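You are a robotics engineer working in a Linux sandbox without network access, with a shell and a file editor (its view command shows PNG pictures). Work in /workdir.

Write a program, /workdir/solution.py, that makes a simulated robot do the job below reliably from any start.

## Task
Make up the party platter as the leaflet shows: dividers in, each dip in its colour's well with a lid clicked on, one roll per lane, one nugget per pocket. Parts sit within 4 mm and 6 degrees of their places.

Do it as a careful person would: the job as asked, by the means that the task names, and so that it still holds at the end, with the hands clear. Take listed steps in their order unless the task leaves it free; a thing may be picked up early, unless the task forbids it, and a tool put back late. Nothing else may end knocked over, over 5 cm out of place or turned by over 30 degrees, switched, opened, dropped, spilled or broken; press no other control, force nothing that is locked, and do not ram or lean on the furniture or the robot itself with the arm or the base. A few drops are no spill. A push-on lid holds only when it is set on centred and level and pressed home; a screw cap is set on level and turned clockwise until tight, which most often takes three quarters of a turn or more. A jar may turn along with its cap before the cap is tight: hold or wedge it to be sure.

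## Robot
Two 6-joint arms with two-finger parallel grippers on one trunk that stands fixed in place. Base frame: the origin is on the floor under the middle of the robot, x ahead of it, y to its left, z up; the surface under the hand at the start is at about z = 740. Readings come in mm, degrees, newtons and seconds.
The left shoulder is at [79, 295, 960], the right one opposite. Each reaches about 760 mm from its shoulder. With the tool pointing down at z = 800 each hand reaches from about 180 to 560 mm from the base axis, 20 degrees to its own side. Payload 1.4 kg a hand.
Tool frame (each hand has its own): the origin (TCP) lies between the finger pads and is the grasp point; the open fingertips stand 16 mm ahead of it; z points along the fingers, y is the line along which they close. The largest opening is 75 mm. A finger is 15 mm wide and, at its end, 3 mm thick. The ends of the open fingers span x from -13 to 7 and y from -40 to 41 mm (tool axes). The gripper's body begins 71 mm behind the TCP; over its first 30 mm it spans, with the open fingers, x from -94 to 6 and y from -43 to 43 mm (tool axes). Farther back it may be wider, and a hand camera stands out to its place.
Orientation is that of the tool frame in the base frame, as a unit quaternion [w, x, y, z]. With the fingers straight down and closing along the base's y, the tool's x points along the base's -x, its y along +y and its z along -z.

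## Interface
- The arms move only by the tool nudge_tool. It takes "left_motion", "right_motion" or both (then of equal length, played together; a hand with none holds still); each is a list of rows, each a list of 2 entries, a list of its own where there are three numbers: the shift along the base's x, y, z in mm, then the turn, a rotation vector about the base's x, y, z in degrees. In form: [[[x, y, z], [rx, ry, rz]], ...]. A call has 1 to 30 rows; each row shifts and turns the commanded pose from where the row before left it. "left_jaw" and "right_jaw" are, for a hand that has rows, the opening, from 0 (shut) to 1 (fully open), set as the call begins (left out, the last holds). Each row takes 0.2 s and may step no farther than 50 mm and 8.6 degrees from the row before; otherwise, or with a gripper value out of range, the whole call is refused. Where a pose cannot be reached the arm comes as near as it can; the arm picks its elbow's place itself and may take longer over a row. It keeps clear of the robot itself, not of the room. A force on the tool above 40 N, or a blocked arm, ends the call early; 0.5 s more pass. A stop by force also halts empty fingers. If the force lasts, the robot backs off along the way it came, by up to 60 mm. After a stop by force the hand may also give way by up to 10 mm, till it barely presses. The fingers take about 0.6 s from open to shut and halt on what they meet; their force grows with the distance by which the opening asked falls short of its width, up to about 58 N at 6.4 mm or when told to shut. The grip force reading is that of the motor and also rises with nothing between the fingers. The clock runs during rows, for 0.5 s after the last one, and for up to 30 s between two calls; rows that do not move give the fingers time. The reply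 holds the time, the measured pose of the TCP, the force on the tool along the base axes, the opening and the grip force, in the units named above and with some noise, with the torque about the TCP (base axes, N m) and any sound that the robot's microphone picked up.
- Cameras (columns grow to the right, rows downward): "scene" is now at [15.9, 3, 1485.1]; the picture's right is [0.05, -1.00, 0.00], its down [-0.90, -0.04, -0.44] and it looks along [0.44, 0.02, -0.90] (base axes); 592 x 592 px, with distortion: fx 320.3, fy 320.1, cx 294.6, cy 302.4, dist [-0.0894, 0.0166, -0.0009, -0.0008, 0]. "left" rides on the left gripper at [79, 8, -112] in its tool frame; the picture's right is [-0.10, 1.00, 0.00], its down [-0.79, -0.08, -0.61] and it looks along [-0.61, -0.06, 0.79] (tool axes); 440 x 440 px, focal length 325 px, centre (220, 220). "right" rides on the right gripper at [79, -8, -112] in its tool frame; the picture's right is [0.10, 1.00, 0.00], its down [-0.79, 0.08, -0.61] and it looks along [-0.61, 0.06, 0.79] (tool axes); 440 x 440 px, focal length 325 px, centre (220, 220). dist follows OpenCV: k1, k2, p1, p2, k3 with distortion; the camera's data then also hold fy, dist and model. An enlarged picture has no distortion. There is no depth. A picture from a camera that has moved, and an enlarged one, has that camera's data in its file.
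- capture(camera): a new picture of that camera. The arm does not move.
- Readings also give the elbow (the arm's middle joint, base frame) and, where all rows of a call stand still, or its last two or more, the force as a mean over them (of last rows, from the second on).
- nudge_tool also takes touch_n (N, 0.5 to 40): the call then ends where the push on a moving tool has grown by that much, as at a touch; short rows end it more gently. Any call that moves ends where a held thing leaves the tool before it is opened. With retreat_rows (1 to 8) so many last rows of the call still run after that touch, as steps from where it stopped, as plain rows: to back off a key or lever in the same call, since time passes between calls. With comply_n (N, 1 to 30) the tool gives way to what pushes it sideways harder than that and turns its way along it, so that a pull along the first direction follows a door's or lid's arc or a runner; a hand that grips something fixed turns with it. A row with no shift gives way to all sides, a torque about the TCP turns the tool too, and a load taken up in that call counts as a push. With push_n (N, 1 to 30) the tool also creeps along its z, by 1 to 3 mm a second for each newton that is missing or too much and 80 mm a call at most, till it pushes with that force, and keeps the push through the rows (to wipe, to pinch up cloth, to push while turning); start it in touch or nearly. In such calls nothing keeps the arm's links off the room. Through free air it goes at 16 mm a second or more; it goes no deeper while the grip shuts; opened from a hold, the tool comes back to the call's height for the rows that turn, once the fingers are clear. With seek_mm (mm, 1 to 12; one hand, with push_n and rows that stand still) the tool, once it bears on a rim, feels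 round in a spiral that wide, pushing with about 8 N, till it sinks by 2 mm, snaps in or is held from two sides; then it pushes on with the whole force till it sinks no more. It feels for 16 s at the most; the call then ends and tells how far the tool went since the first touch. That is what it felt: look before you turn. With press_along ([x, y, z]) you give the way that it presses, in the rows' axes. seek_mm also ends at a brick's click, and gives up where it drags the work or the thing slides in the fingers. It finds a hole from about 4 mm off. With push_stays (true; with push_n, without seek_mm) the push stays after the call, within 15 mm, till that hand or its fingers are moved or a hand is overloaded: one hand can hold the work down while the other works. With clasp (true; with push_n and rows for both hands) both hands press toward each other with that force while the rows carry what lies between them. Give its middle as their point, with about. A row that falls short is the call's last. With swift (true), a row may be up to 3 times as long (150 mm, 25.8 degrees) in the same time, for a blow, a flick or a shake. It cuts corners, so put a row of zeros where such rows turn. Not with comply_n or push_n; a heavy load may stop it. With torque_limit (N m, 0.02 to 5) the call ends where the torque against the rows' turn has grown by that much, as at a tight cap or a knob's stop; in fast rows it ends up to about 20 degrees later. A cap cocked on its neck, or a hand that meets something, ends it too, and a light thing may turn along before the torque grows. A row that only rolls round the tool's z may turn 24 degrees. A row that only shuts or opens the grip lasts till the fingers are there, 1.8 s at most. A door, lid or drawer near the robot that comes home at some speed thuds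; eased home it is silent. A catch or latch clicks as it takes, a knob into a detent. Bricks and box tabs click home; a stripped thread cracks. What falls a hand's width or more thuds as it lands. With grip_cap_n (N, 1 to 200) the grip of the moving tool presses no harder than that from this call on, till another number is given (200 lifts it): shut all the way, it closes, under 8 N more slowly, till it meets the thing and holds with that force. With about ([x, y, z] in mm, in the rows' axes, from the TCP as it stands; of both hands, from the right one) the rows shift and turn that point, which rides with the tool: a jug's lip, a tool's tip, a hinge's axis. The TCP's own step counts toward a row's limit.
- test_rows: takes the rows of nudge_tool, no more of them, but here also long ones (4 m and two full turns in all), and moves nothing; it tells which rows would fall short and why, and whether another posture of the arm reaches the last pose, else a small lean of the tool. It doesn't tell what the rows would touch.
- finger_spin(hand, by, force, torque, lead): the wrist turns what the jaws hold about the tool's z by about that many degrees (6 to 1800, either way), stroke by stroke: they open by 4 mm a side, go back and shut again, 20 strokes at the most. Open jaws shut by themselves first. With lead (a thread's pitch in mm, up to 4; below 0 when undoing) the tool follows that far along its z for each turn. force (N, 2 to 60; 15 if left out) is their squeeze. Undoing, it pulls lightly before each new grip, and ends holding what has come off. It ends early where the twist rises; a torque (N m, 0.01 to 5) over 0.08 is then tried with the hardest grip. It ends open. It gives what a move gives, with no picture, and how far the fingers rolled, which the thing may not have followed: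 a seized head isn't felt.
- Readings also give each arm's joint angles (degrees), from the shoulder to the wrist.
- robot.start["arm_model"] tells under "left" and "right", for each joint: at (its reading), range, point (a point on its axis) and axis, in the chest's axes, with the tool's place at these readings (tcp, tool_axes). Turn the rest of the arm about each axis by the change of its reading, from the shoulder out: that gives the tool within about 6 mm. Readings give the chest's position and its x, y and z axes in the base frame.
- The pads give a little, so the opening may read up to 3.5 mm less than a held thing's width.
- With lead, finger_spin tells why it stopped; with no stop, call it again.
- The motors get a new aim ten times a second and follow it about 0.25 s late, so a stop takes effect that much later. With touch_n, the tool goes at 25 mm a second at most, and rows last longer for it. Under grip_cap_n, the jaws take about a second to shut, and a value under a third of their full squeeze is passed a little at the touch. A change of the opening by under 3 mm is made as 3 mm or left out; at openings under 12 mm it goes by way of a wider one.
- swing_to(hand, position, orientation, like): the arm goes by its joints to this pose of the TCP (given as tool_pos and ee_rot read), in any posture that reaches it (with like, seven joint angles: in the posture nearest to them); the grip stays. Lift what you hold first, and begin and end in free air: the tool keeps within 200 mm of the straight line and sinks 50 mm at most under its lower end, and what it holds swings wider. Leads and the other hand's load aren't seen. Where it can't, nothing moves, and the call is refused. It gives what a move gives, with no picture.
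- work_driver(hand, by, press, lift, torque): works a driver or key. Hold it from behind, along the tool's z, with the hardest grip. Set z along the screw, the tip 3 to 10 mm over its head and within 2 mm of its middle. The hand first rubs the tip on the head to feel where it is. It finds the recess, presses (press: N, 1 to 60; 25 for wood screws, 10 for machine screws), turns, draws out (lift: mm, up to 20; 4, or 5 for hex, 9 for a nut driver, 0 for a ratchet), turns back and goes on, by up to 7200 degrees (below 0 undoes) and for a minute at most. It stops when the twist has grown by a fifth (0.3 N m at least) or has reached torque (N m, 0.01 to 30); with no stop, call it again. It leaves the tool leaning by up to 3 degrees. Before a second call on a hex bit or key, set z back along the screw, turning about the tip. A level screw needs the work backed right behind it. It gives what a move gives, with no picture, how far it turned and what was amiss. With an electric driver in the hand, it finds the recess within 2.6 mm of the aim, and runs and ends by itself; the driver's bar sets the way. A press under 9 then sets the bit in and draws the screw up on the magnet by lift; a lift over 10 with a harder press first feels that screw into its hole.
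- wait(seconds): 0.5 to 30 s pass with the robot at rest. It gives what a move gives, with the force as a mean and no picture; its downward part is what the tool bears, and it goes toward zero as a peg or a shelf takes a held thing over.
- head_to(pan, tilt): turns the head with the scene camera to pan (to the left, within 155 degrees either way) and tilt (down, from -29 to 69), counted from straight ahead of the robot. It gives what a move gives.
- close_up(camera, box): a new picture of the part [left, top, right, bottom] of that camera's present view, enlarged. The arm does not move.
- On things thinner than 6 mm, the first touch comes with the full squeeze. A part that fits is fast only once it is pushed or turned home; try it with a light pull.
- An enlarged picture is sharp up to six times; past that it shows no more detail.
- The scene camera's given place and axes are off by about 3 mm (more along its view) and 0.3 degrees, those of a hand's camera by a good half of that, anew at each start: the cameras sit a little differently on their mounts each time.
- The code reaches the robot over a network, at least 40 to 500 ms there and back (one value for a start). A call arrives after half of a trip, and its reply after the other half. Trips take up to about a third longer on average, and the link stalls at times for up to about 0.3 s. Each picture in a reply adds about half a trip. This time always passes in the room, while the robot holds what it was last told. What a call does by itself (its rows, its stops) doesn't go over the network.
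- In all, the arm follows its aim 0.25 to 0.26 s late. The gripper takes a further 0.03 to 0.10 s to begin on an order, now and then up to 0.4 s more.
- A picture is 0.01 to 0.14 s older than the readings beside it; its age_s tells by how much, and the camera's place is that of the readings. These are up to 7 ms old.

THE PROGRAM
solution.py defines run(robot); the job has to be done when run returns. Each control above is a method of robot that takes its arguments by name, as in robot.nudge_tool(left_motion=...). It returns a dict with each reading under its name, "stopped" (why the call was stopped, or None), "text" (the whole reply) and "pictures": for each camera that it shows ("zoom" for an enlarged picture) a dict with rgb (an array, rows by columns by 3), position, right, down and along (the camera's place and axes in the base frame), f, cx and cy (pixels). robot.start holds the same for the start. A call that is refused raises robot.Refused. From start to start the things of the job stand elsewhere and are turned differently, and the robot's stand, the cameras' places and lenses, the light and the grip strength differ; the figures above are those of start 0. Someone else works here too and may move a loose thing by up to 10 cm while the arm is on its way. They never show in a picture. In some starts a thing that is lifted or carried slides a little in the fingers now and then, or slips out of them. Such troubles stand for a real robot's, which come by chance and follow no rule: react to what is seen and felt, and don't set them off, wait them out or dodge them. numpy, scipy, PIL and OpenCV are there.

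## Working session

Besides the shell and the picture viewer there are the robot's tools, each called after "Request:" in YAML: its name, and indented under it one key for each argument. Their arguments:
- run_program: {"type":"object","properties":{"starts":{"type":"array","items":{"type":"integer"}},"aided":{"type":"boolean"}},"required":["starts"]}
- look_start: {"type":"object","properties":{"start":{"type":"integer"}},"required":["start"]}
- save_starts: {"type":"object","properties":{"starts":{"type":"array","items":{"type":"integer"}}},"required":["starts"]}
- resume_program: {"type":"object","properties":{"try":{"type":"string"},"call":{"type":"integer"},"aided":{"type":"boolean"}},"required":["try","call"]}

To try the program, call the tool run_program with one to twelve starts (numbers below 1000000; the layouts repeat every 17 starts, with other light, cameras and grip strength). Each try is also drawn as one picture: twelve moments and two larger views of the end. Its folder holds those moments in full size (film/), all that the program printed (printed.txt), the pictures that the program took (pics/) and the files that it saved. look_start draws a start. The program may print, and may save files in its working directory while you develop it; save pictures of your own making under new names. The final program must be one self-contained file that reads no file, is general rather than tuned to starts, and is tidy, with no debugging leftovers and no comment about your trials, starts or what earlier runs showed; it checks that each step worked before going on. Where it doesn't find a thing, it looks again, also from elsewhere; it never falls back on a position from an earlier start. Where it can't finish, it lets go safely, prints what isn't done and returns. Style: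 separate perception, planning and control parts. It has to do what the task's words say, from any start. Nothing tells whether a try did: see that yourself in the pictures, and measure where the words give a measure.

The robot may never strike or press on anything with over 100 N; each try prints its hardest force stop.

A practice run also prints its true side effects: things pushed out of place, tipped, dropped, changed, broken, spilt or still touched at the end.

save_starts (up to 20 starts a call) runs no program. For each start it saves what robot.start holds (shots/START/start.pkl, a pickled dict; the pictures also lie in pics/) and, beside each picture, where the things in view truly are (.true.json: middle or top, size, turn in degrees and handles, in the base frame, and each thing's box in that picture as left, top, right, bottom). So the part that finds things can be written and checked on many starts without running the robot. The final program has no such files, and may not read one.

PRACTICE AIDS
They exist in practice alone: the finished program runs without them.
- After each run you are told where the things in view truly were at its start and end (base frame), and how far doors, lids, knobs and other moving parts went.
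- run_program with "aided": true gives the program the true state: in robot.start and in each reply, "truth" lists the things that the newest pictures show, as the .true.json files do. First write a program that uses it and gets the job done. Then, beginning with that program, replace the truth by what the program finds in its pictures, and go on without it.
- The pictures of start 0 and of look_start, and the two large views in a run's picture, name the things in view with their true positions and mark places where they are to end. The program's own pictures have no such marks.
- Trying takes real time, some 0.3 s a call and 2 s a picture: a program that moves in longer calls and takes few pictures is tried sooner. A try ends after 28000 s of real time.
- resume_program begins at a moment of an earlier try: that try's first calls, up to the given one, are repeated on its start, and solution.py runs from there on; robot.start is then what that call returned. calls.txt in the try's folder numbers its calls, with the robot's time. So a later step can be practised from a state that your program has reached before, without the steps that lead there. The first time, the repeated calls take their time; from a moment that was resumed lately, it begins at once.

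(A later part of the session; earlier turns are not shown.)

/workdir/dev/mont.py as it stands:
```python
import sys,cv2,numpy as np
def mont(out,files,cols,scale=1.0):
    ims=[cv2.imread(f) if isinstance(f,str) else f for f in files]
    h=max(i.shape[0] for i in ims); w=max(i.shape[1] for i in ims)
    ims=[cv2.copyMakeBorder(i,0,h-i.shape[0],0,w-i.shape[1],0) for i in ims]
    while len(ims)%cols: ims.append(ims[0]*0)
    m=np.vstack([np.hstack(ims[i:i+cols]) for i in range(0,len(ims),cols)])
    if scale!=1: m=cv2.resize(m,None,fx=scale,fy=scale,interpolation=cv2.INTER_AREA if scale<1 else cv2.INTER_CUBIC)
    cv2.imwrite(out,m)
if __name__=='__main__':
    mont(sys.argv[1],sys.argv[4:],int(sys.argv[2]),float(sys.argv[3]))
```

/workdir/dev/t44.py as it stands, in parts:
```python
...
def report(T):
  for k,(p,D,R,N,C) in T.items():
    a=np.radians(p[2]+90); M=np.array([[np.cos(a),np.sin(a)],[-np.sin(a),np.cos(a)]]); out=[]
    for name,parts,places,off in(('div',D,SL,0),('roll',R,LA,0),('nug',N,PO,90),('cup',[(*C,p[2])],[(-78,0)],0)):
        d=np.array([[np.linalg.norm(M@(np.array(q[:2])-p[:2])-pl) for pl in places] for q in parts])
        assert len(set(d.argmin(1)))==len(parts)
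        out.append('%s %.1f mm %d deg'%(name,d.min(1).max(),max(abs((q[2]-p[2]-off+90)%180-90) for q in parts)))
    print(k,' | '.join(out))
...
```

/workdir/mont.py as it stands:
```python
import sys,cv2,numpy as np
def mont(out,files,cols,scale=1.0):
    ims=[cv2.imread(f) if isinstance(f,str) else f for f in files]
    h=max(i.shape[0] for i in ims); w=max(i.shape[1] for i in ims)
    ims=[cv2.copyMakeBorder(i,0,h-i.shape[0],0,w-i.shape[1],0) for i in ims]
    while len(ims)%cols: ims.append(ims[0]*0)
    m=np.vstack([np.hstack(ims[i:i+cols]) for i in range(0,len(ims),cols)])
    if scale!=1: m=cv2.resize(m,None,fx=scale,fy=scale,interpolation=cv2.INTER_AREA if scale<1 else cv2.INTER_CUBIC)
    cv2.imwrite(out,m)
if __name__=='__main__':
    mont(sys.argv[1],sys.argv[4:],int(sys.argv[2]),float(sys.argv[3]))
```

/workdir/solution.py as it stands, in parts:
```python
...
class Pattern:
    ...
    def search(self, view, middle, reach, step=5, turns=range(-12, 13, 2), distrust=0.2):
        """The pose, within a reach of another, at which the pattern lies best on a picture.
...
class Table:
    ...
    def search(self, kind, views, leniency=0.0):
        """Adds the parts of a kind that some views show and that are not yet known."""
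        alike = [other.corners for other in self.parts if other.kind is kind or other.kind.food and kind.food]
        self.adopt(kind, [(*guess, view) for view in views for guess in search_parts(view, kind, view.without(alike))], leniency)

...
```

View /workdir/tmp/a.png

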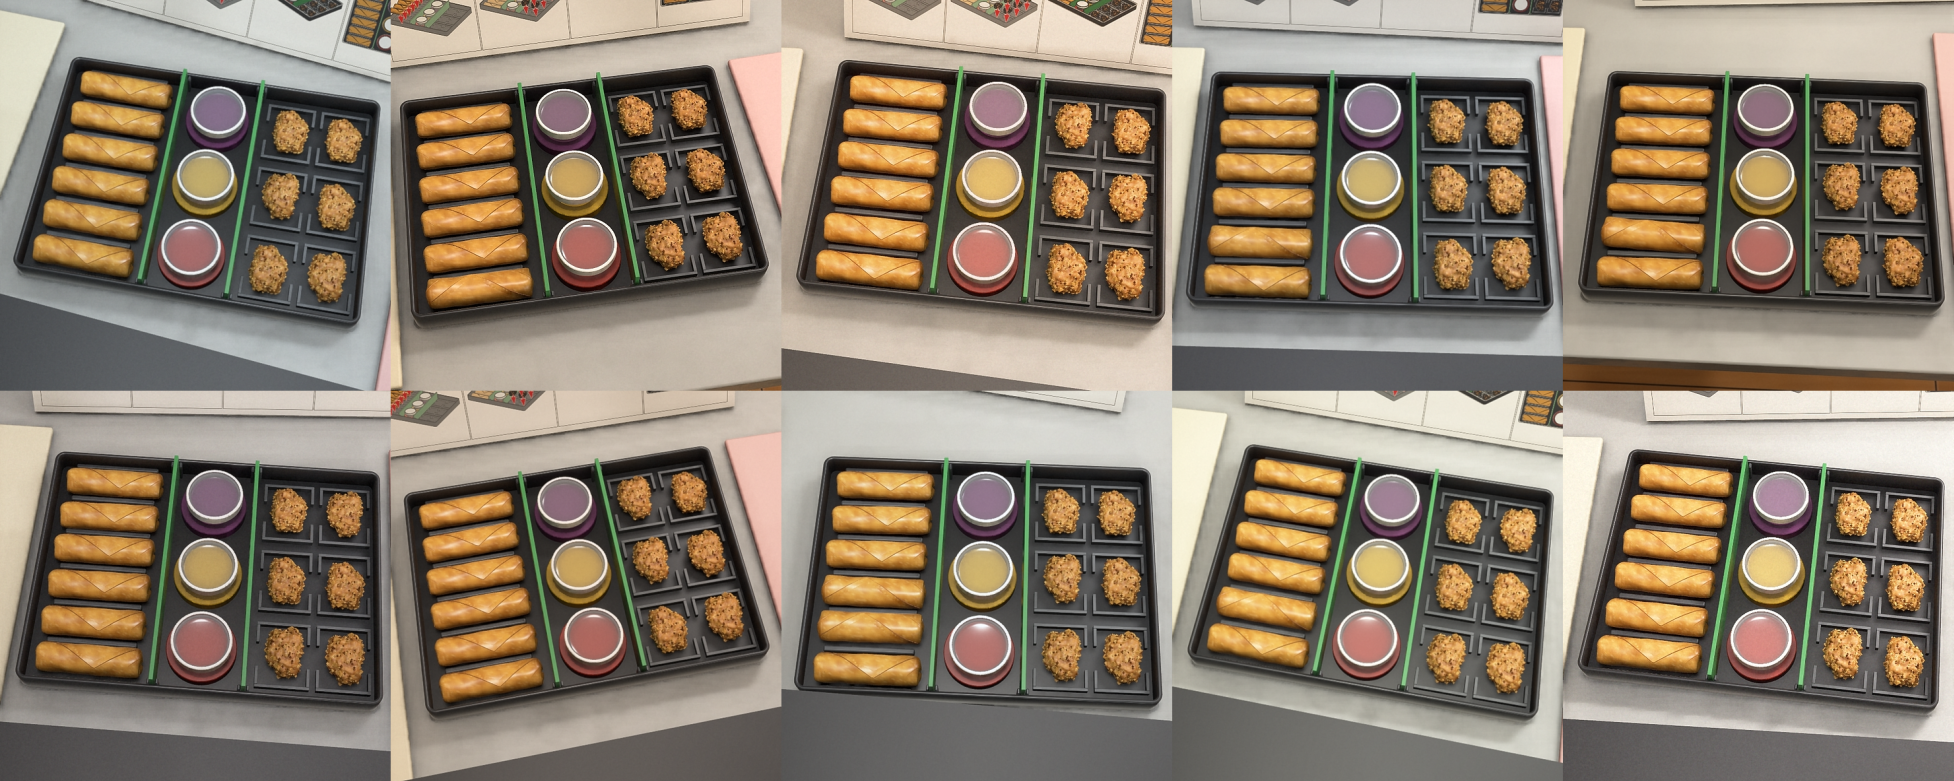

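Request:
run_program:
  starts: [1061,1062,1063,1064,1065,1066,1067,1068,1069,1070]

```text
start 1061: the program ran to its end; ended at 1733 s after 796 calls; force stops 0; side effects: none; picture: runs/076_start1061/film.png
truly, at the start (base frame, mm): party platter middle [463.0, -53.0, 755.0], turned -91.0 degrees; platter divider middle [445.0, -443.0, 767.0], turned -90.0 degrees; platter divider middle [445.0, -489.0, 767.0], turned -90.0 degrees; golden spring roll middle [293.0, 340.0, 760.0], turned -88.0 degrees; golden spring roll middle [351.0, 346.0, 760.0], turned -93.0 degrees; golden spring roll middle [409.0, 339.0, 760.0], turned -90.0 degrees; golden spring roll middle [467.0, 344.0, 760.0], turned -94.0 degrees; golden spring roll middle [539.0, 376.0, 760.0], turned 96.0 degrees; golden spring roll middle [627.0, 333.0, 758.0], turned 151.0 degrees; golden nugget middle [292.0, 209.0, 759.0], turned -86.0 degrees; golden nugget middle [350.0, 217.0, 759.0], turned -97.0 degrees; golden nugget middle [408.0, 208.0, 759.0], turned 91.0 degrees; golden nugget middle [468.0, 200.0, 759.0], turned 89.0 degrees; golden nugget middle [524.0, 207.0, 759.0], turned 85.0 degrees; golden nugget middle [598.0, 230.0, 759.0], turned 11.0 degrees; chilli dip cup middle [435.0, -289.0, 764.0], turned -90.0 degrees
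truly, at the end (base frame, mm): party platter middle [463.0, -53.0, 755.0], turned -91.0 degrees; platter divider middle [462.0, -95.0, 765.0], turned -92.0 degrees; platter divider middle [463.0, -11.0, 765.0], turned -91.0 degrees; golden spring roll middle [445.0, 53.0, 758.0], turned -91.0 degrees; golden spring roll middle [565.0, 49.0, 758.0], turned -92.0 degrees; golden spring roll middle [525.0, 50.0, 758.0], turned -92.0 degrees; golden spring roll middle [483.0, 51.0, 758.0], turned -92.0 degrees; golden spring roll middle [406.0, 53.0, 758.0], turned 89.0 degrees; golden spring roll middle [368.0, 55.0, 758.0], turned 88.0 degrees; golden nugget middle [538.0, -190.0, 757.0], turned 179.0 degrees; golden nugget middle [460.0, -188.0, 757.0], turned -177.0 degrees; golden nugget middle [382.0, -187.0, 757.0], turned -2.0 degrees; golden nugget middle [541.0, -134.0, 757.0], turned -2.0 degrees; golden nugget middle [384.0, -130.0, 757.0], turned 176.0 degrees; golden nugget middle [462.0, -131.0, 757.0], turned -1.0 degrees; chilli dip cup middle [385.0, -52.0, 762.0], turned -92.0 degrees
The platter is made up.

start 1062: the program ran to its end; ended at 1903 s after 841 calls; force stops 0; side effects: none; picture: runs/076_start1062/film.png
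truly, at the start (base frame, mm): party platter middle [400.0, 34.0, 755.0], turned -90.0 degrees; platter divider middle [395.0, -343.0, 767.0], turned -90.0 degrees; platter divider middle [395.0, -389.0, 767.0], turned -90.0 degrees; golden spring roll middle [250.0, 401.0, 760.0], turned -87.0 degrees; golden spring roll middle [308.0, 407.0, 760.0], turned -92.0 degrees; golden spring roll middle [366.0, 401.0, 760.0], turned -89.0 degrees; golden spring roll middle [375.0, 492.0, 753.0], turned 0.0 degrees; golden spring roll middle [493.0, 469.0, 760.0], turned 85.0 degrees; golden spring roll middle [582.0, 425.0, 753.0], turned -90.0 degrees; golden nugget middle [250.0, 270.0, 759.0], turned -85.0 degrees; golden nugget middle [308.0, 278.0, 759.0], turned -96.0 degrees; golden nugget middle [366.0, 270.0, 759.0], turned 92.0 degrees; golden nugget middle [429.0, 381.0, 759.0], turned 159.0 degrees; golden nugget middle [633.0, 299.0, 751.0], turned -97.0 degrees; golden nugget middle [562.0, 306.0, 759.0], turned 83.0 degrees; chilli dip cup middle [385.0, -189.0, 764.0], turned -90.0 degrees
truly, at the end (base frame, mm): party platter middle [400.0, 34.0, 755.0], turned -90.0 degrees; platter divider middle [399.0, 76.0, 765.0], turned -90.0 degrees; platter divider middle [400.0, -8.0, 765.0], turned -90.0 degrees; golden spring roll middle [459.0, 139.0, 758.0], turned -90.0 degrees; golden spring roll middle [420.0, 139.0, 758.0], turned -91.0 degrees; golden spring roll middle [498.0, 141.0, 758.0], turned -90.0 degrees; golden spring roll middle [341.0, 139.0, 758.0], turned -91.0 degrees; golden spring roll middle [381.0, 139.0, 758.0], turned 89.0 degrees; golden spring roll middle [301.0, 140.0, 758.0], turned -91.0 degrees; golden nugget middle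 [401.0, -101.0, 757.0], turned -1.0 degrees; golden nugget middle [479.0, -43.0, 757.0], turned -177.0 degrees; golden nugget middle [400.0, -43.0, 757.0], turned -178.0 degrees; golden nugget middle [479.0, -102.0, 757.0], turned -179.0 degrees; golden nugget middle [321.0, -43.0, 757.0], turned -3.0 degrees; golden nugget middle [323.0, -102.0, 757.0], turned -2.0 degrees; chilli dip cup middle [322.0, 33.0, 762.0], turned -88.0 degrees
The platter is made up.

start 1063: the program ran to its end; ended at 1775 s after 796 calls; force stops 0; side effects: none; picture: runs/076_start1063/film.png
truly, at the start (base frame, mm): party platter middle [400.0, -16.0, 755.0], turned -90.0 degrees; platter divider middle [389.0, -405.0, 767.0], turned -88.0 degrees; platter divider middle [391.0, -451.0, 767.0], turned -88.0 degrees; golden spring roll middle [299.0, 443.0, 752.0], turned -1.0 degrees; golden spring roll middle [304.0, 357.0, 760.0], turned -92.0 degrees; golden spring roll middle [362.0, 351.0, 760.0], turned -89.0 degrees; golden spring roll middle [420.0, 357.0, 760.0], turned -93.0 degrees; golden spring roll middle [478.0, 351.0, 760.0], turned -88.0 degrees; golden spring roll middle [536.0, 358.0, 760.0], turned -91.0 degrees; golden nugget middle [237.0, 309.0, 759.0], turned 138.0 degrees; golden nugget middle [294.0, 236.0, 759.0], turned -1.0 degrees; golden nugget middle [362.0, 220.0, 759.0], turned 92.0 degrees; golden nugget middle [420.0, 228.0, 759.0], turned -87.0 degrees; golden nugget middle [564.0, 243.0, 759.0], turned -162.0 degrees; golden nugget middle [768.0, 246.0, 751.0], turned 137.0 degrees; chilli dip cup middle [373.0, -252.0, 764.0], turned -88.0 degrees
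truly, at the end (base frame, mm): party platter middle [400.0, -16.0, 755.0], turned -90.0 degrees; platter divider middle [400.0, -58.0, 765.0], turned -90.0 degrees; platter divider middle [400.0, 26.0, 765.0], turned -90.0 degrees; golden spring roll middle [301.0, 90.0, 758.0], turned -90.0 degrees; golden spring roll middle [420.0, 89.0, 758.0], turned -91.0 degrees; golden spring roll middle [498.0, 91.0, 758.0], turned -91.0 degrees; golden spring roll middle [341.0, 89.0, 758.0], turned -90.0 degrees; golden spring roll middle [381.0, 90.0, 758.0], turned -90.0 degrees; golden spring roll middle [460.0, 90.0, 758.0], turned -89.0 degrees; golden nugget middle [400.0, -95.0, 757.0], turned 1.0 degrees; golden nugget middle [479.0, -92.0, 757.0], turned -178.0 degrees; golden nugget middle [480.0, -151.0, 757.0], turned 1.0 degrees; golden nugget middle [322.0, -150.0, 757.0], turned 1.0 degrees; golden nugget middle [401.0, -152.0, 757.0], turned 179.0 degrees; golden nugget middle [323.0, -95.0, 757.0], turned -178.0 degrees; chilli dip cup middle [322.0, -17.0, 762.0], turned -89.0 degrees
The platter is made up.

start 1064: the program ran to its end; ended at 1885 s after 890 calls; force stops 0; side effects: none; picture: runs/076_start1064/film.png
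truly, at the start (base frame, mm): party platter middle [450.0, 34.0, 755.0], turned -90.0 degrees; platter divider middle [433.0, -354.0, 767.0], turned -90.0 degrees; platter divider middle [433.0, -400.0, 767.0], turned -90.0 degrees; golden spring roll middle [300.0, 401.0, 760.0], turned -87.0 degrees; golden spring roll middle [358.0, 407.0, 760.0], turned -92.0 degrees; golden spring roll middle [416.0, 401.0, 760.0], turned -89.0 degrees; golden spring roll middle [474.0, 407.0, 760.0], turned -93.0 degrees; golden spring roll middle [532.0, 401.0, 760.0], turned -88.0 degrees; golden spring roll middle [618.0, 489.0, 758.0], turned -119.0 degrees; golden nugget middle [286.0, 274.0, 759.0], turned -74.0 degrees; golden nugget middle [358.0, 278.0, 759.0], turned -96.0 degrees; golden nugget middle [416.0, 270.0, 759.0], turned 92.0 degrees; golden nugget middle [474.0, 278.0, 759.0], turned -87.0 degrees; golden nugget middle [630.0, 299.0, 756.0], turned 89.0 degrees; chilli dip cup middle [423.0, -200.0, 764.0], turned -90.0 degrees; mustard dip cup middle [518.0, -199.0, 764.0], turned -90.0 degrees
truly, at the end (base frame, mm): party platter middle [450.0, 34.0, 755.0], turned -90.0 degrees; platter divider middle [451.0, -8.0, 765.0], turned -90.0 degrees; platter divider middle [450.0, 76.0, 765.0], turned -90.0 degrees; golden spring roll middle [470.0, 139.0, 758.0], turned -90.0 degrees; golden spring roll middle [509.0, 140.0, 758.0], turned -90.0 degrees; golden spring roll middle [549.0, 141.0, 758.0], turned -91.0 degrees; golden spring roll middle [430.0, 139.0, 758.0], turned -91.0 degrees; golden spring roll middle [391.0, 138.0, 758.0], turned -91.0 degrees; golden spring roll middle [352.0, 141.0, 758.0], turned 90.0 degrees; golden nugget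 middle [527.0, -103.0, 757.0], turned 180.0 degrees; golden nugget middle [374.0, -102.0, 757.0], turned 179.0 degrees; golden nugget middle [451.0, -102.0, 757.0], turned -176.0 degrees; golden nugget middle [528.0, -47.0, 757.0], turned -2.0 degrees; golden nugget middle [373.0, -46.0, 757.0], turned -178.0 degrees; golden nugget middle [450.0, -44.0, 757.0], turned 179.0 degrees; chilli dip cup middle [372.0, 33.0, 762.0], turned -91.0 degrees
The platter is made up.

start 1065: the program ran to its end; ended at 1714 s after 740 calls; force stops 0; side effects: none; picture: runs/076_start1065/film.png
truly, at the start (base frame, mm): party platter middle [384.0, -8.0, 755.0], turned -89.0 degrees; platter divider middle [394.0, -404.0, 767.0], turned -90.0 degrees; platter divider middle [394.0, -450.0, 767.0], turned -90.0 degrees; golden spring roll middle [229.0, 432.0, 760.0], turned -102.0 degrees; golden spring roll middle [300.0, 379.0, 760.0], turned -94.0 degrees; golden spring roll middle [361.0, 334.0, 760.0], turned -88.0 degrees; golden spring roll middle [416.0, 375.0, 760.0], turned -95.0 degrees; golden spring roll middle [474.0, 367.0, 760.0], turned -90.0 degrees; golden spring roll middle [532.0, 371.0, 760.0], turned -93.0 degrees; golden nugget middle [226.0, 218.0, 759.0], turned -81.0 degrees; golden nugget middle [225.0, 299.0, 759.0], turned 108.0 degrees; golden nugget middle [354.0, 240.0, 759.0], turned 90.0 degrees; golden nugget middle [412.0, 246.0, 759.0], turned -89.0 degrees; golden nugget middle [525.0, 243.0, 759.0], turned -63.0 degrees; golden nugget middle [702.0, 308.0, 751.0], turned -4.0 degrees; chilli dip cup middle [344.0, -248.0, 764.0], turned 55.0 degrees
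truly, at the end (base frame, mm): party platter middle [384.0, -8.0, 755.0], turned -89.0 degrees; platter divider middle [385.0, -50.0, 765.0], turned -89.0 degrees; platter divider middle [383.0, 34.0, 765.0], turned -89.0 degrees; golden spring roll middle [283.0, 96.0, 758.0], turned 90.0 degrees; golden spring roll middle [322.0, 97.0, 758.0], turned -90.0 degrees; golden spring roll middle [480.0, 99.0, 758.0], turned -89.0 degrees; golden spring roll middle [364.0, 97.0, 758.0], turned -89.0 degrees; golden spring roll middle [440.0, 99.0, 758.0], turned -89.0 degrees; golden spring roll middle [401.0, 97.0, 758.0], turned -89.0 degrees; golden nugget middle [466.0, -142.0, 757.0], turned -179.0 degrees; golden nugget middle [383.0, -85.0, 757.0], turned -176.0 degrees; golden nugget middle [465.0, -84.0, 757.0], turned -177.0 degrees; golden nugget middle [307.0, -145.0, 757.0], turned -178.0 degrees; golden nugget middle [386.0, -144.0, 757.0], turned 2.0 degrees; golden nugget middle [308.0, -89.0, 757.0], turned -1.0 degrees; chilli dip cup middle [306.0, -10.0, 762.0], turned 55.0 degrees
The platter is made up.

start 1066: the program ran to its end; ended at 1865 s after 828 calls; force stops 0; side effects: none; picture: runs/076_start1066/film.png
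truly, at the start (base frame, mm): party platter middle [440.0, -21.0, 755.0], turned -89.0 degrees; platter divider middle [390.0, -408.0, 767.0], turned -90.0 degrees; platter divider middle [390.0, -454.0, 767.0], turned -90.0 degrees; golden spring roll middle [226.0, 400.0, 760.0], turned 99.0 degrees; golden spring roll middle [306.0, 413.0, 760.0], turned -91.0 degrees; golden spring roll middle [350.0, 353.0, 760.0], turned -90.0 degrees; golden spring roll middle [399.0, 391.0, 760.0], turned 92.0 degrees; golden spring roll middle [466.0, 352.0, 760.0], turned -89.0 degrees; golden spring roll middle [524.0, 358.0, 760.0], turned -92.0 degrees; golden nugget middle [233.0, 224.0, 759.0], turned -86.0 degrees; golden nugget middle [291.0, 231.0, 759.0], turned -97.0 degrees; golden nugget middle [354.0, 247.0, 759.0], turned 89.0 degrees; golden nugget middle [407.0, 230.0, 759.0], turned -88.0 degrees; golden nugget middle [489.0, 200.0, 759.0], turned -84.0 degrees; golden nugget middle [654.0, 243.0, 751.0], turned -153.0 degrees; chilli dip cup middle [382.0, -254.0, 764.0], turned -90.0 degrees
truly, at the end (base frame, mm): party platter middle [440.0, -21.0, 755.0], turned -89.0 degrees; platter divider middle [439.0, 21.0, 765.0], turned -89.0 degrees; platter divider middle [440.0, -64.0, 765.0], turned -89.0 degrees; golden spring roll middle [338.0, 83.0, 758.0], turned 89.0 degrees; golden spring roll middle [539.0, 85.0, 758.0], turned -89.0 degrees; golden spring roll middle [499.0, 85.0, 758.0], turned -90.0 degrees; golden spring roll middle [417.0, 85.0, 758.0], turned 91.0 degrees; golden spring roll middle [457.0, 84.0, 758.0], turned -90.0 degrees; golden spring roll middle [378.0, 84.0, 758.0], turned -91.0 degrees; golden nugget middle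 [523.0, -155.0, 757.0], turned -178.0 degrees; golden nugget middle [442.0, -157.0, 757.0], turned -175.0 degrees; golden nugget middle [441.0, -100.0, 757.0], turned -176.0 degrees; golden nugget middle [519.0, -100.0, 757.0], turned 177.0 degrees; golden nugget middle [364.0, -159.0, 757.0], turned 2.0 degrees; golden nugget middle [364.0, -101.0, 757.0], turned -176.0 degrees; chilli dip cup middle [363.0, -23.0, 762.0], turned -89.0 degrees
The platter is made up.

start 1067: the program ran to its end; ended at 1701 s after 810 calls; force stops 0; side effects: none; picture: runs/076_start1067/film.png
truly, at the start (base frame, mm): party platter middle [417.0, 22.0, 755.0], turned -89.0 degrees; platter divider middle [394.0, -362.0, 767.0], turned -90.0 degrees; platter divider middle [394.0, -408.0, 767.0], turned -90.0 degrees; golden spring roll middle [225.0, 450.0, 760.0], turned -84.0 degrees; golden spring roll middle [291.0, 421.0, 760.0], turned -91.0 degrees; golden spring roll middle [349.0, 416.0, 760.0], turned -88.0 degrees; golden spring roll middle [407.0, 423.0, 760.0], turned -92.0 degrees; golden spring roll middle [465.0, 418.0, 760.0], turned -87.0 degrees; golden spring roll middle [570.0, 486.0, 752.0], turned 106.0 degrees; golden nugget middle [217.0, 322.0, 759.0], turned 99.0 degrees; golden nugget middle [289.0, 271.0, 759.0], turned 15.0 degrees; golden nugget middle [351.0, 285.0, 759.0], turned 93.0 degrees; golden nugget middle [409.0, 294.0, 759.0], turned -86.0 degrees; golden nugget middle [600.0, 341.0, 751.0], turned 116.0 degrees; golden nugget middle [526.0, 388.0, 759.0], turned -91.0 degrees; chilli dip cup middle [383.0, -208.0, 764.0], turned -90.0 degrees
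truly, at the end (base frame, mm): party platter middle [417.0, 22.0, 755.0], turned -89.0 degrees; platter divider middle [418.0, -20.0, 765.0], turned -89.0 degrees; platter divider middle [416.0, 64.0, 765.0], turned -89.0 degrees; golden spring roll middle [356.0, 126.0, 758.0], turned -90.0 degrees; golden spring roll middle [434.0, 129.0, 758.0], turned -89.0 degrees; golden spring roll middle [513.0, 128.0, 758.0], turned -90.0 degrees; golden spring roll middle [397.0, 126.0, 758.0], turned -89.0 degrees; golden spring roll middle [473.0, 129.0, 758.0], turned -88.0 degrees; golden spring roll middle [315.0, 127.0, 758.0], turned 91.0 degrees; golden nugget middle [419.0, -56.0, 757.0], turned -179.0 degrees; golden nugget middle [498.0, -114.0, 757.0], turned 1.0 degrees; golden nugget middle [496.0, -54.0, 757.0], turned -176.0 degrees; golden nugget middle [343.0, -114.0, 757.0], turned -3.0 degrees; golden nugget middle [342.0, -55.0, 757.0], turned 2.0 degrees; golden nugget middle [418.0, -112.0, 757.0], turned -177.0 degrees; chilli dip cup middle [339.0, 21.0, 762.0], turned -89.0 degrees
Trying anew: the lid is not where it was
The platter is made up.

start 1068: the program ran to its end; ended at 1537 s after 700 calls; force stops 0; side effects: none; picture: runs/076_start1068/film.png
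truly, at the start (base frame, mm): party platter middle [352.0, 107.0, 755.0], turned -85.0 degrees; platter divider middle [345.0, -293.0, 767.0], turned -90.0 degrees; platter divider middle [345.0, -339.0, 767.0], turned -90.0 degrees; golden spring roll middle [192.0, 492.0, 760.0], turned -85.0 degrees; golden spring roll middle [250.0, 500.0, 760.0], turned -90.0 degrees; golden spring roll middle [308.0, 495.0, 760.0], turned -87.0 degrees; golden spring roll middle [366.0, 503.0, 760.0], turned -91.0 degrees; golden spring roll middle [424.0, 499.0, 760.0], turned -86.0 degrees; golden spring roll middle [482.0, 506.0, 760.0], turned -89.0 degrees; golden nugget middle [178.0, 354.0, 759.0], turned -97.0 degrees; golden nugget middle [254.0, 371.0, 759.0], turned -94.0 degrees; golden nugget middle [312.0, 365.0, 759.0], turned 94.0 degrees; golden nugget middle [370.0, 374.0, 759.0], turned -85.0 degrees; golden nugget middle [428.0, 342.0, 759.0], turned -101.0 degrees; chilli dip cup middle [352.0, -155.0, 764.0], turned 84.0 degrees; mustard dip cup middle [536.0, -193.0, 760.0], turned -178.0 degrees
truly, at the end (base frame, mm): party platter middle [352.0, 107.0, 755.0], turned -85.0 degrees; platter divider middle [356.0, 66.0, 765.0], turned -85.0 degrees; platter divider middle [348.0, 150.0, 765.0], turned -85.0 degrees; golden spring roll middle [443.0, 221.0, 758.0], turned -86.0 degrees; golden spring roll middle [324.0, 210.0, 758.0], turned -86.0 degrees; golden spring roll middle [364.0, 214.0, 758.0], turned -85.0 degrees; golden spring roll middle [285.0, 207.0, 758.0], turned -85.0 degrees; golden spring roll middle [403.0, 218.0, 758.0], turned -86.0 degrees; golden spring roll middle [247.0, 204.0, 758.0], turned -84.0 degrees; golden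 nugget middle [283.0, 23.0, 757.0], turned -173.0 degrees; golden nugget middle [364.0, -28.0, 757.0], turned -173.0 degrees; golden nugget middle [288.0, -36.0, 757.0], turned 4.0 degrees; golden nugget middle [439.0, 36.0, 757.0], turned 5.0 degrees; golden nugget middle [444.0, -22.0, 757.0], turned -176.0 degrees; golden nugget middle [361.0, 28.0, 757.0], turned 5.0 degrees; chilli dip cup middle [274.0, 100.0, 762.0], turned 86.0 degrees
The platter is made up.

start 1069: the program ran to its end; ended at 1855 s after 922 calls; force stops 0; side effects: none; picture: runs/076_start1069/film.png
truly, at the start (base frame, mm): party platter middle [450.0, -66.0, 755.0], turned -90.0 degrees; platter divider middle [430.0, -460.0, 767.0], turned -88.0 degrees; platter divider middle [432.0, -506.0, 767.0], turned -88.0 degrees; golden spring roll middle [300.0, 301.0, 760.0], turned -87.0 degrees; golden spring roll middle [358.0, 307.0, 760.0], turned -92.0 degrees; golden spring roll middle [416.0, 301.0, 760.0], turned -89.0 degrees; golden spring roll middle [474.0, 307.0, 760.0], turned -93.0 degrees; golden spring roll middle [532.0, 301.0, 760.0], turned -88.0 degrees; golden spring roll middle [590.0, 307.0, 760.0], turned -91.0 degrees; golden nugget middle [296.0, 156.0, 759.0], turned -96.0 degrees; golden nugget middle [358.0, 178.0, 759.0], turned -96.0 degrees; golden nugget middle [416.0, 170.0, 759.0], turned 92.0 degrees; golden nugget middle [474.0, 178.0, 759.0], turned -87.0 degrees; golden nugget middle [554.0, 203.0, 759.0], turned -66.0 degrees; golden nugget middle [683.0, 249.0, 751.0], turned -34.0 degrees; chilli dip cup middle [413.0, -306.0, 764.0], turned -88.0 degrees
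truly, at the end (base frame, mm): party platter middle [450.0, -66.0, 755.0], turned -90.0 degrees; platter divider middle [451.0, -24.0, 765.0], turned -90.0 degrees; platter divider middle [450.0, -108.0, 765.0], turned -90.0 degrees; golden spring roll middle [391.0, 38.0, 758.0], turned -90.0 degrees; golden spring roll middle [508.0, 39.0, 758.0], turned -91.0 degrees; golden spring roll middle [549.0, 40.0, 758.0], turned -91.0 degrees; golden spring roll middle [430.0, 38.0, 758.0], turned -90.0 degrees; golden spring roll middle [470.0, 38.0, 758.0], turned -90.0 degrees; golden spring roll middle [351.0, 39.0, 758.0], turned -90.0 degrees; golden nugget middle [530.0, -202.0, 757.0], turned 180.0 degrees; golden nugget middle [451.0, -203.0, 757.0], turned -178.0 degrees; golden nugget middle [374.0, -201.0, 757.0], turned 0.0 degrees; golden nugget middle [528.0, -143.0, 757.0], turned -178.0 degrees; golden nugget middle [374.0, -145.0, 757.0], turned -4.0 degrees; golden nugget middle [452.0, -145.0, 757.0], turned -2.0 degrees; chilli dip cup middle [373.0, -66.0, 762.0], turned -88.0 degrees
The platter is made up.

start 1070: the program ran to its end; ended at 1845 s after 789 calls; force stops 0; side effects: none; picture: runs/076_start1070/film.png
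truly, at the start (base frame, mm): party platter middle [376.0, 31.0, 755.0], turned -88.0 degrees; platter divider middle [327.0, -355.0, 767.0], turned -89.0 degrees; platter divider middle [328.0, -401.0, 767.0], turned -89.0 degrees; golden spring roll middle [175.0, 456.0, 760.0], turned 89.0 degrees; golden spring roll middle [243.0, 420.0, 760.0], turned -88.0 degrees; golden spring roll middle [302.0, 418.0, 760.0], turned -85.0 degrees; golden spring roll middle [359.0, 429.0, 760.0], turned -89.0 degrees; golden spring roll middle [417.0, 427.0, 760.0], turned -84.0 degrees; golden spring roll middle [475.0, 437.0, 760.0], turned -87.0 degrees; golden nugget middle [184.0, 327.0, 759.0], turned 95.0 degrees; golden nugget middle [249.0, 280.0, 759.0], turned -83.0 degrees; golden nugget middle [312.0, 288.0, 759.0], turned 96.0 degrees; golden nugget middle [369.0, 300.0, 759.0], turned -83.0 degrees; golden nugget middle [417.0, 338.0, 759.0], turned -81.0 degrees; golden nugget middle [507.0, 341.0, 759.0], turned 121.0 degrees; chilli dip cup middle [314.0, -201.0, 764.0], turned -89.0 degrees
truly, at the end (base frame, mm): party platter middle [376.0, 31.0, 755.0], turned -88.0 degrees; platter divider middle [377.0, -12.0, 765.0], turned -88.0 degrees; platter divider middle [374.0, 73.0, 765.0], turned -88.0 degrees; golden spring roll middle [273.0, 133.0, 758.0], turned -89.0 degrees; golden spring roll middle [314.0, 133.0, 758.0], turned -90.0 degrees; golden spring roll middle [391.0, 136.0, 758.0], turned -88.0 degrees; golden spring roll middle [470.0, 138.0, 758.0], turned -89.0 degrees; golden spring roll middle [353.0, 134.0, 758.0], turned -88.0 degrees; golden spring roll middle [431.0, 139.0, 758.0], turned -88.0 degrees; golden nugget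 middle [302.0, -49.0, 757.0], turned -175.0 degrees; golden nugget middle [303.0, -108.0, 757.0], turned -1.0 degrees; golden nugget middle [378.0, -48.0, 757.0], turned -178.0 degrees; golden nugget middle [458.0, -45.0, 757.0], turned -2.0 degrees; golden nugget middle [382.0, -105.0, 757.0], turned 3.0 degrees; golden nugget middle [458.0, -104.0, 757.0], turned -177.0 degrees; chilli dip cup middle [298.0, 27.0, 762.0], turned -87.0 degrees
The platter is made up.
```

```bash
cd /workdir/dev && python3 - <<'EOF'
from t44 import report
report({
1061:((463,-53,-91),[(462,-95,-92),(463,-11,-91)],[(445,53,-91),(565,49,-92),(525,50,-92),(483,51,-92),(406,53,89),(368,55,88)],[(538,-190,179),(460,-188,-177),(382,-187,-2),(541,-134,-2),(384,-130,176),(462,-131,-1)],(385,-52)),
1062:((400,34,-90),[(399,76,-90),(400,-8,-90)],[(459,139,-90),(420,139,-91),(498,141,-90),(341,139,-91),(381,139,89),(301,140,-91)],[(401,-101,-1),(479,-43,-177),(400,-43,-178),(479,-102,-179),(321,-43,-3),(323,-102,-2)],(322,33)),
1063:((400,-16,-90),[(400,-58,-90),(400,26,-90)],[(301,90,-90),(420,89,-91),(498,91,-91),(341,89,-90),(381,90,-90),(460,90,-89)],[(400,-95,1),(479,-92,-178),(480,-151,1),(322,-150,1),(401,-152,179),(323,-95,-178)],(322,-17)),
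1064:((450,34,-90),[(451,-8,-90),(450,76,-90)],[(470,139,-90),(509,140,-90),(549,141,-91),(430,139,-91),(391,138,-91),(352,141,90)],[(527,-103,180),(374,-102,179),(451,-102,-176),(528,-47,-2),(373,-46,-178),(450,-44,179)],(372,33)),
1065:((384,-8,-89),[(385,-50,-89),(383,34,-89)],[(283,96,90),(322,97,-90),(480,99,-89),(364,97,-89),(440,99,-89),(401,97,-89)],[(466,-142,-179),(383,-85,-176),(465,-84,-177),(307,-145,-178),(386,-144,2),(308,-89,-1)],(306,-10)),
1066:((440,-21,-89),[(439,21,-89),(440,-64,-89)],[(338,83,89),(539,85,-89),(499,85,-90),(417,85,91),(457,84,-90),(378,84,-91)],[(523,-155,-178),(442,-157,-175),(441,-100,-176),(519,-100,177),(364,-159,2),(364,-101,-176)],(363,-23)),
1067:((417,22,-89),[(418,-20,-89),(416,64,-89)],[(356,126,-90),(434,129,-89),(513,128,-90),(397,126,-89),(473,129,-88),(315,127,91)],[(419,-56,-179),(498,-114,1),(496,-54,-176),(343,-114,-3),(342,-55,2),(418,-112,-177)],(339,21)),
1068:((352,107,-85),[(356,66,-85),(348,150,-85)],[(443,221,-86),(324,210,-86),(364,214,-85),(285,207,-85),(403,218,-86),(247,204,-84)],[(283,23,-173),(364,-28,-173),(288,-36,4),(439,36,5),(444,-22,-176),(361,28,5)],(274,100)),
1069:((450,-66,-90),[(451,-24,-90),(450,-108,-90)],[(391,38,-90),(508,39,-91),(549,40,-91),(430,38,-90),(470,38,-90),(351,39,-90)],[(530,-202,180),(451,-203,-178),(374,-201,0),(528,-143,-178),(374,-145,-4),(452,-145,-2)],(373,-66)),
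1070:((376,31,-88),[(377,-12,-88),(374,73,-88)],[(273,133,-89),(314,133,-90),(391,136,-88),(470,138,-89),(353,134,-88),(431,139,-88)],[(302,-49,-175),(303,-108,-1),(378,-48,-178),(458,-45,-2),(382,-105,3),(458,-104,-177)],(298,27)),
})
import glob,re
from mont import mont
fs=[]
for d in sorted(glob.glob('../runs/076_*')):
    z=sorted(glob.glob(d+'/pics/*_zoom.png'),key=lambda f:int(re.search(r'(\d+)_zoom',f).group(1))); fs.append(z[-3])
mont('../tmp/a.png',fs,5,0.66)
EOF
cd ..; md5sum solution.py tmp/final_075.py runs/076_start1070/solution.py; grep -H "Trying\|Not done\|Giving" runs/07[56]_*/printed.txt | cut -c1-150
```

```text
1061 div 0.8 mm 1 deg | roll 2.8 mm 1 deg | nug 2.1 mm 4 deg | cup 0.4 mm 0 deg
1062 div 1.1 mm 0 deg | roll 1.2 mm 1 deg | nug 1.4 mm 3 deg | cup 1.0 mm 0 deg
1063 div 0.4 mm 0 deg | roll 1.2 mm 1 deg | nug 2.2 mm 2 deg | cup 1.0 mm 0 deg
1064 div 1.1 mm 0 deg | roll 2.0 mm 1 deg | nug 3.0 mm 4 deg | cup 1.0 mm 0 deg
1065 div 0.5 mm 0 deg | roll 1.7 mm 1 deg | nug 2.6 mm 3 deg | cup 0.6 mm 0 deg
1066 div 1.0 mm 0 deg | roll 2.8 mm 2 deg | nug 2.7 mm 4 deg | cup 1.2 mm 0 deg
1067 div 0.5 mm 0 deg | roll 2.3 mm 1 deg | nug 2.9 mm 4 deg | cup 0.4 mm 0 deg
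1068 div 1.3 mm 0 deg | roll 2.5 mm 1 deg | nug 2.6 mm 2 deg | cup 0.4 mm 0 deg
1069 div 1.1 mm 0 deg | roll 2.0 mm 1 deg | nug 2.2 mm 4 deg | cup 1.0 mm 0 deg
1070 div 0.8 mm 0 deg | roll 2.5 mm 2 deg | nug 1.9 mm 4 deg | cup 1.3 mm 0 deg
efd6398aa3b6e3aaaf306e25989e8ba2  solution.py
efd6398aa3b6e3aaaf306e25989e8ba2  tmp/final_075.py
efd6398aa3b6e3aaaf306e25989e8ba2  runs/076_start1070/solution.py
runs/075_start1051/printed.txt:Trying anew: the lid is not where it was
runs/075_start1052/printed.txt:Trying anew: the left arm was stopped: stopped in row 9 (left hand): the held thing left the tool; the commanded pose i
runs/075_start1054/printed.txt:Trying anew: the left arm was stopped: out of reach
runs/075_start1055/printed.txt:Trying anew: the fingers missed the lid
runs/075_start1055/printed.txt:Trying anew: the fingers do not get down beside the roll
runs/075_start1057/printed.txt:Trying anew: the dip is not where it was
runs/076_start1067/printed.txt:Trying anew: the lid is not where it was
```

View /workdir/tmp/a.png

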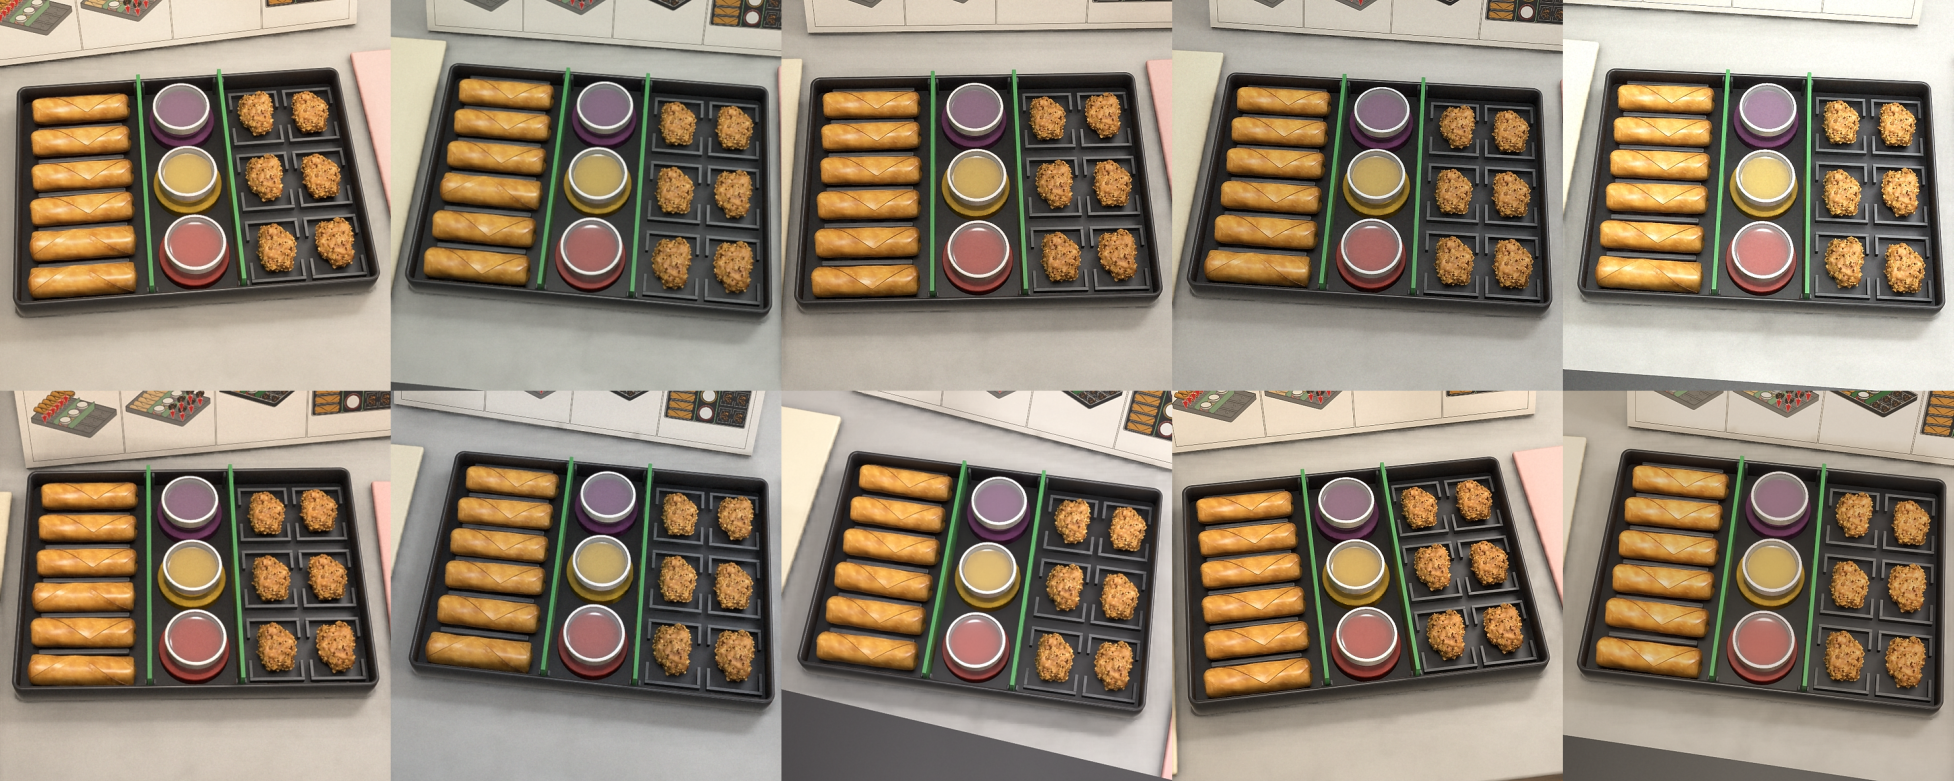

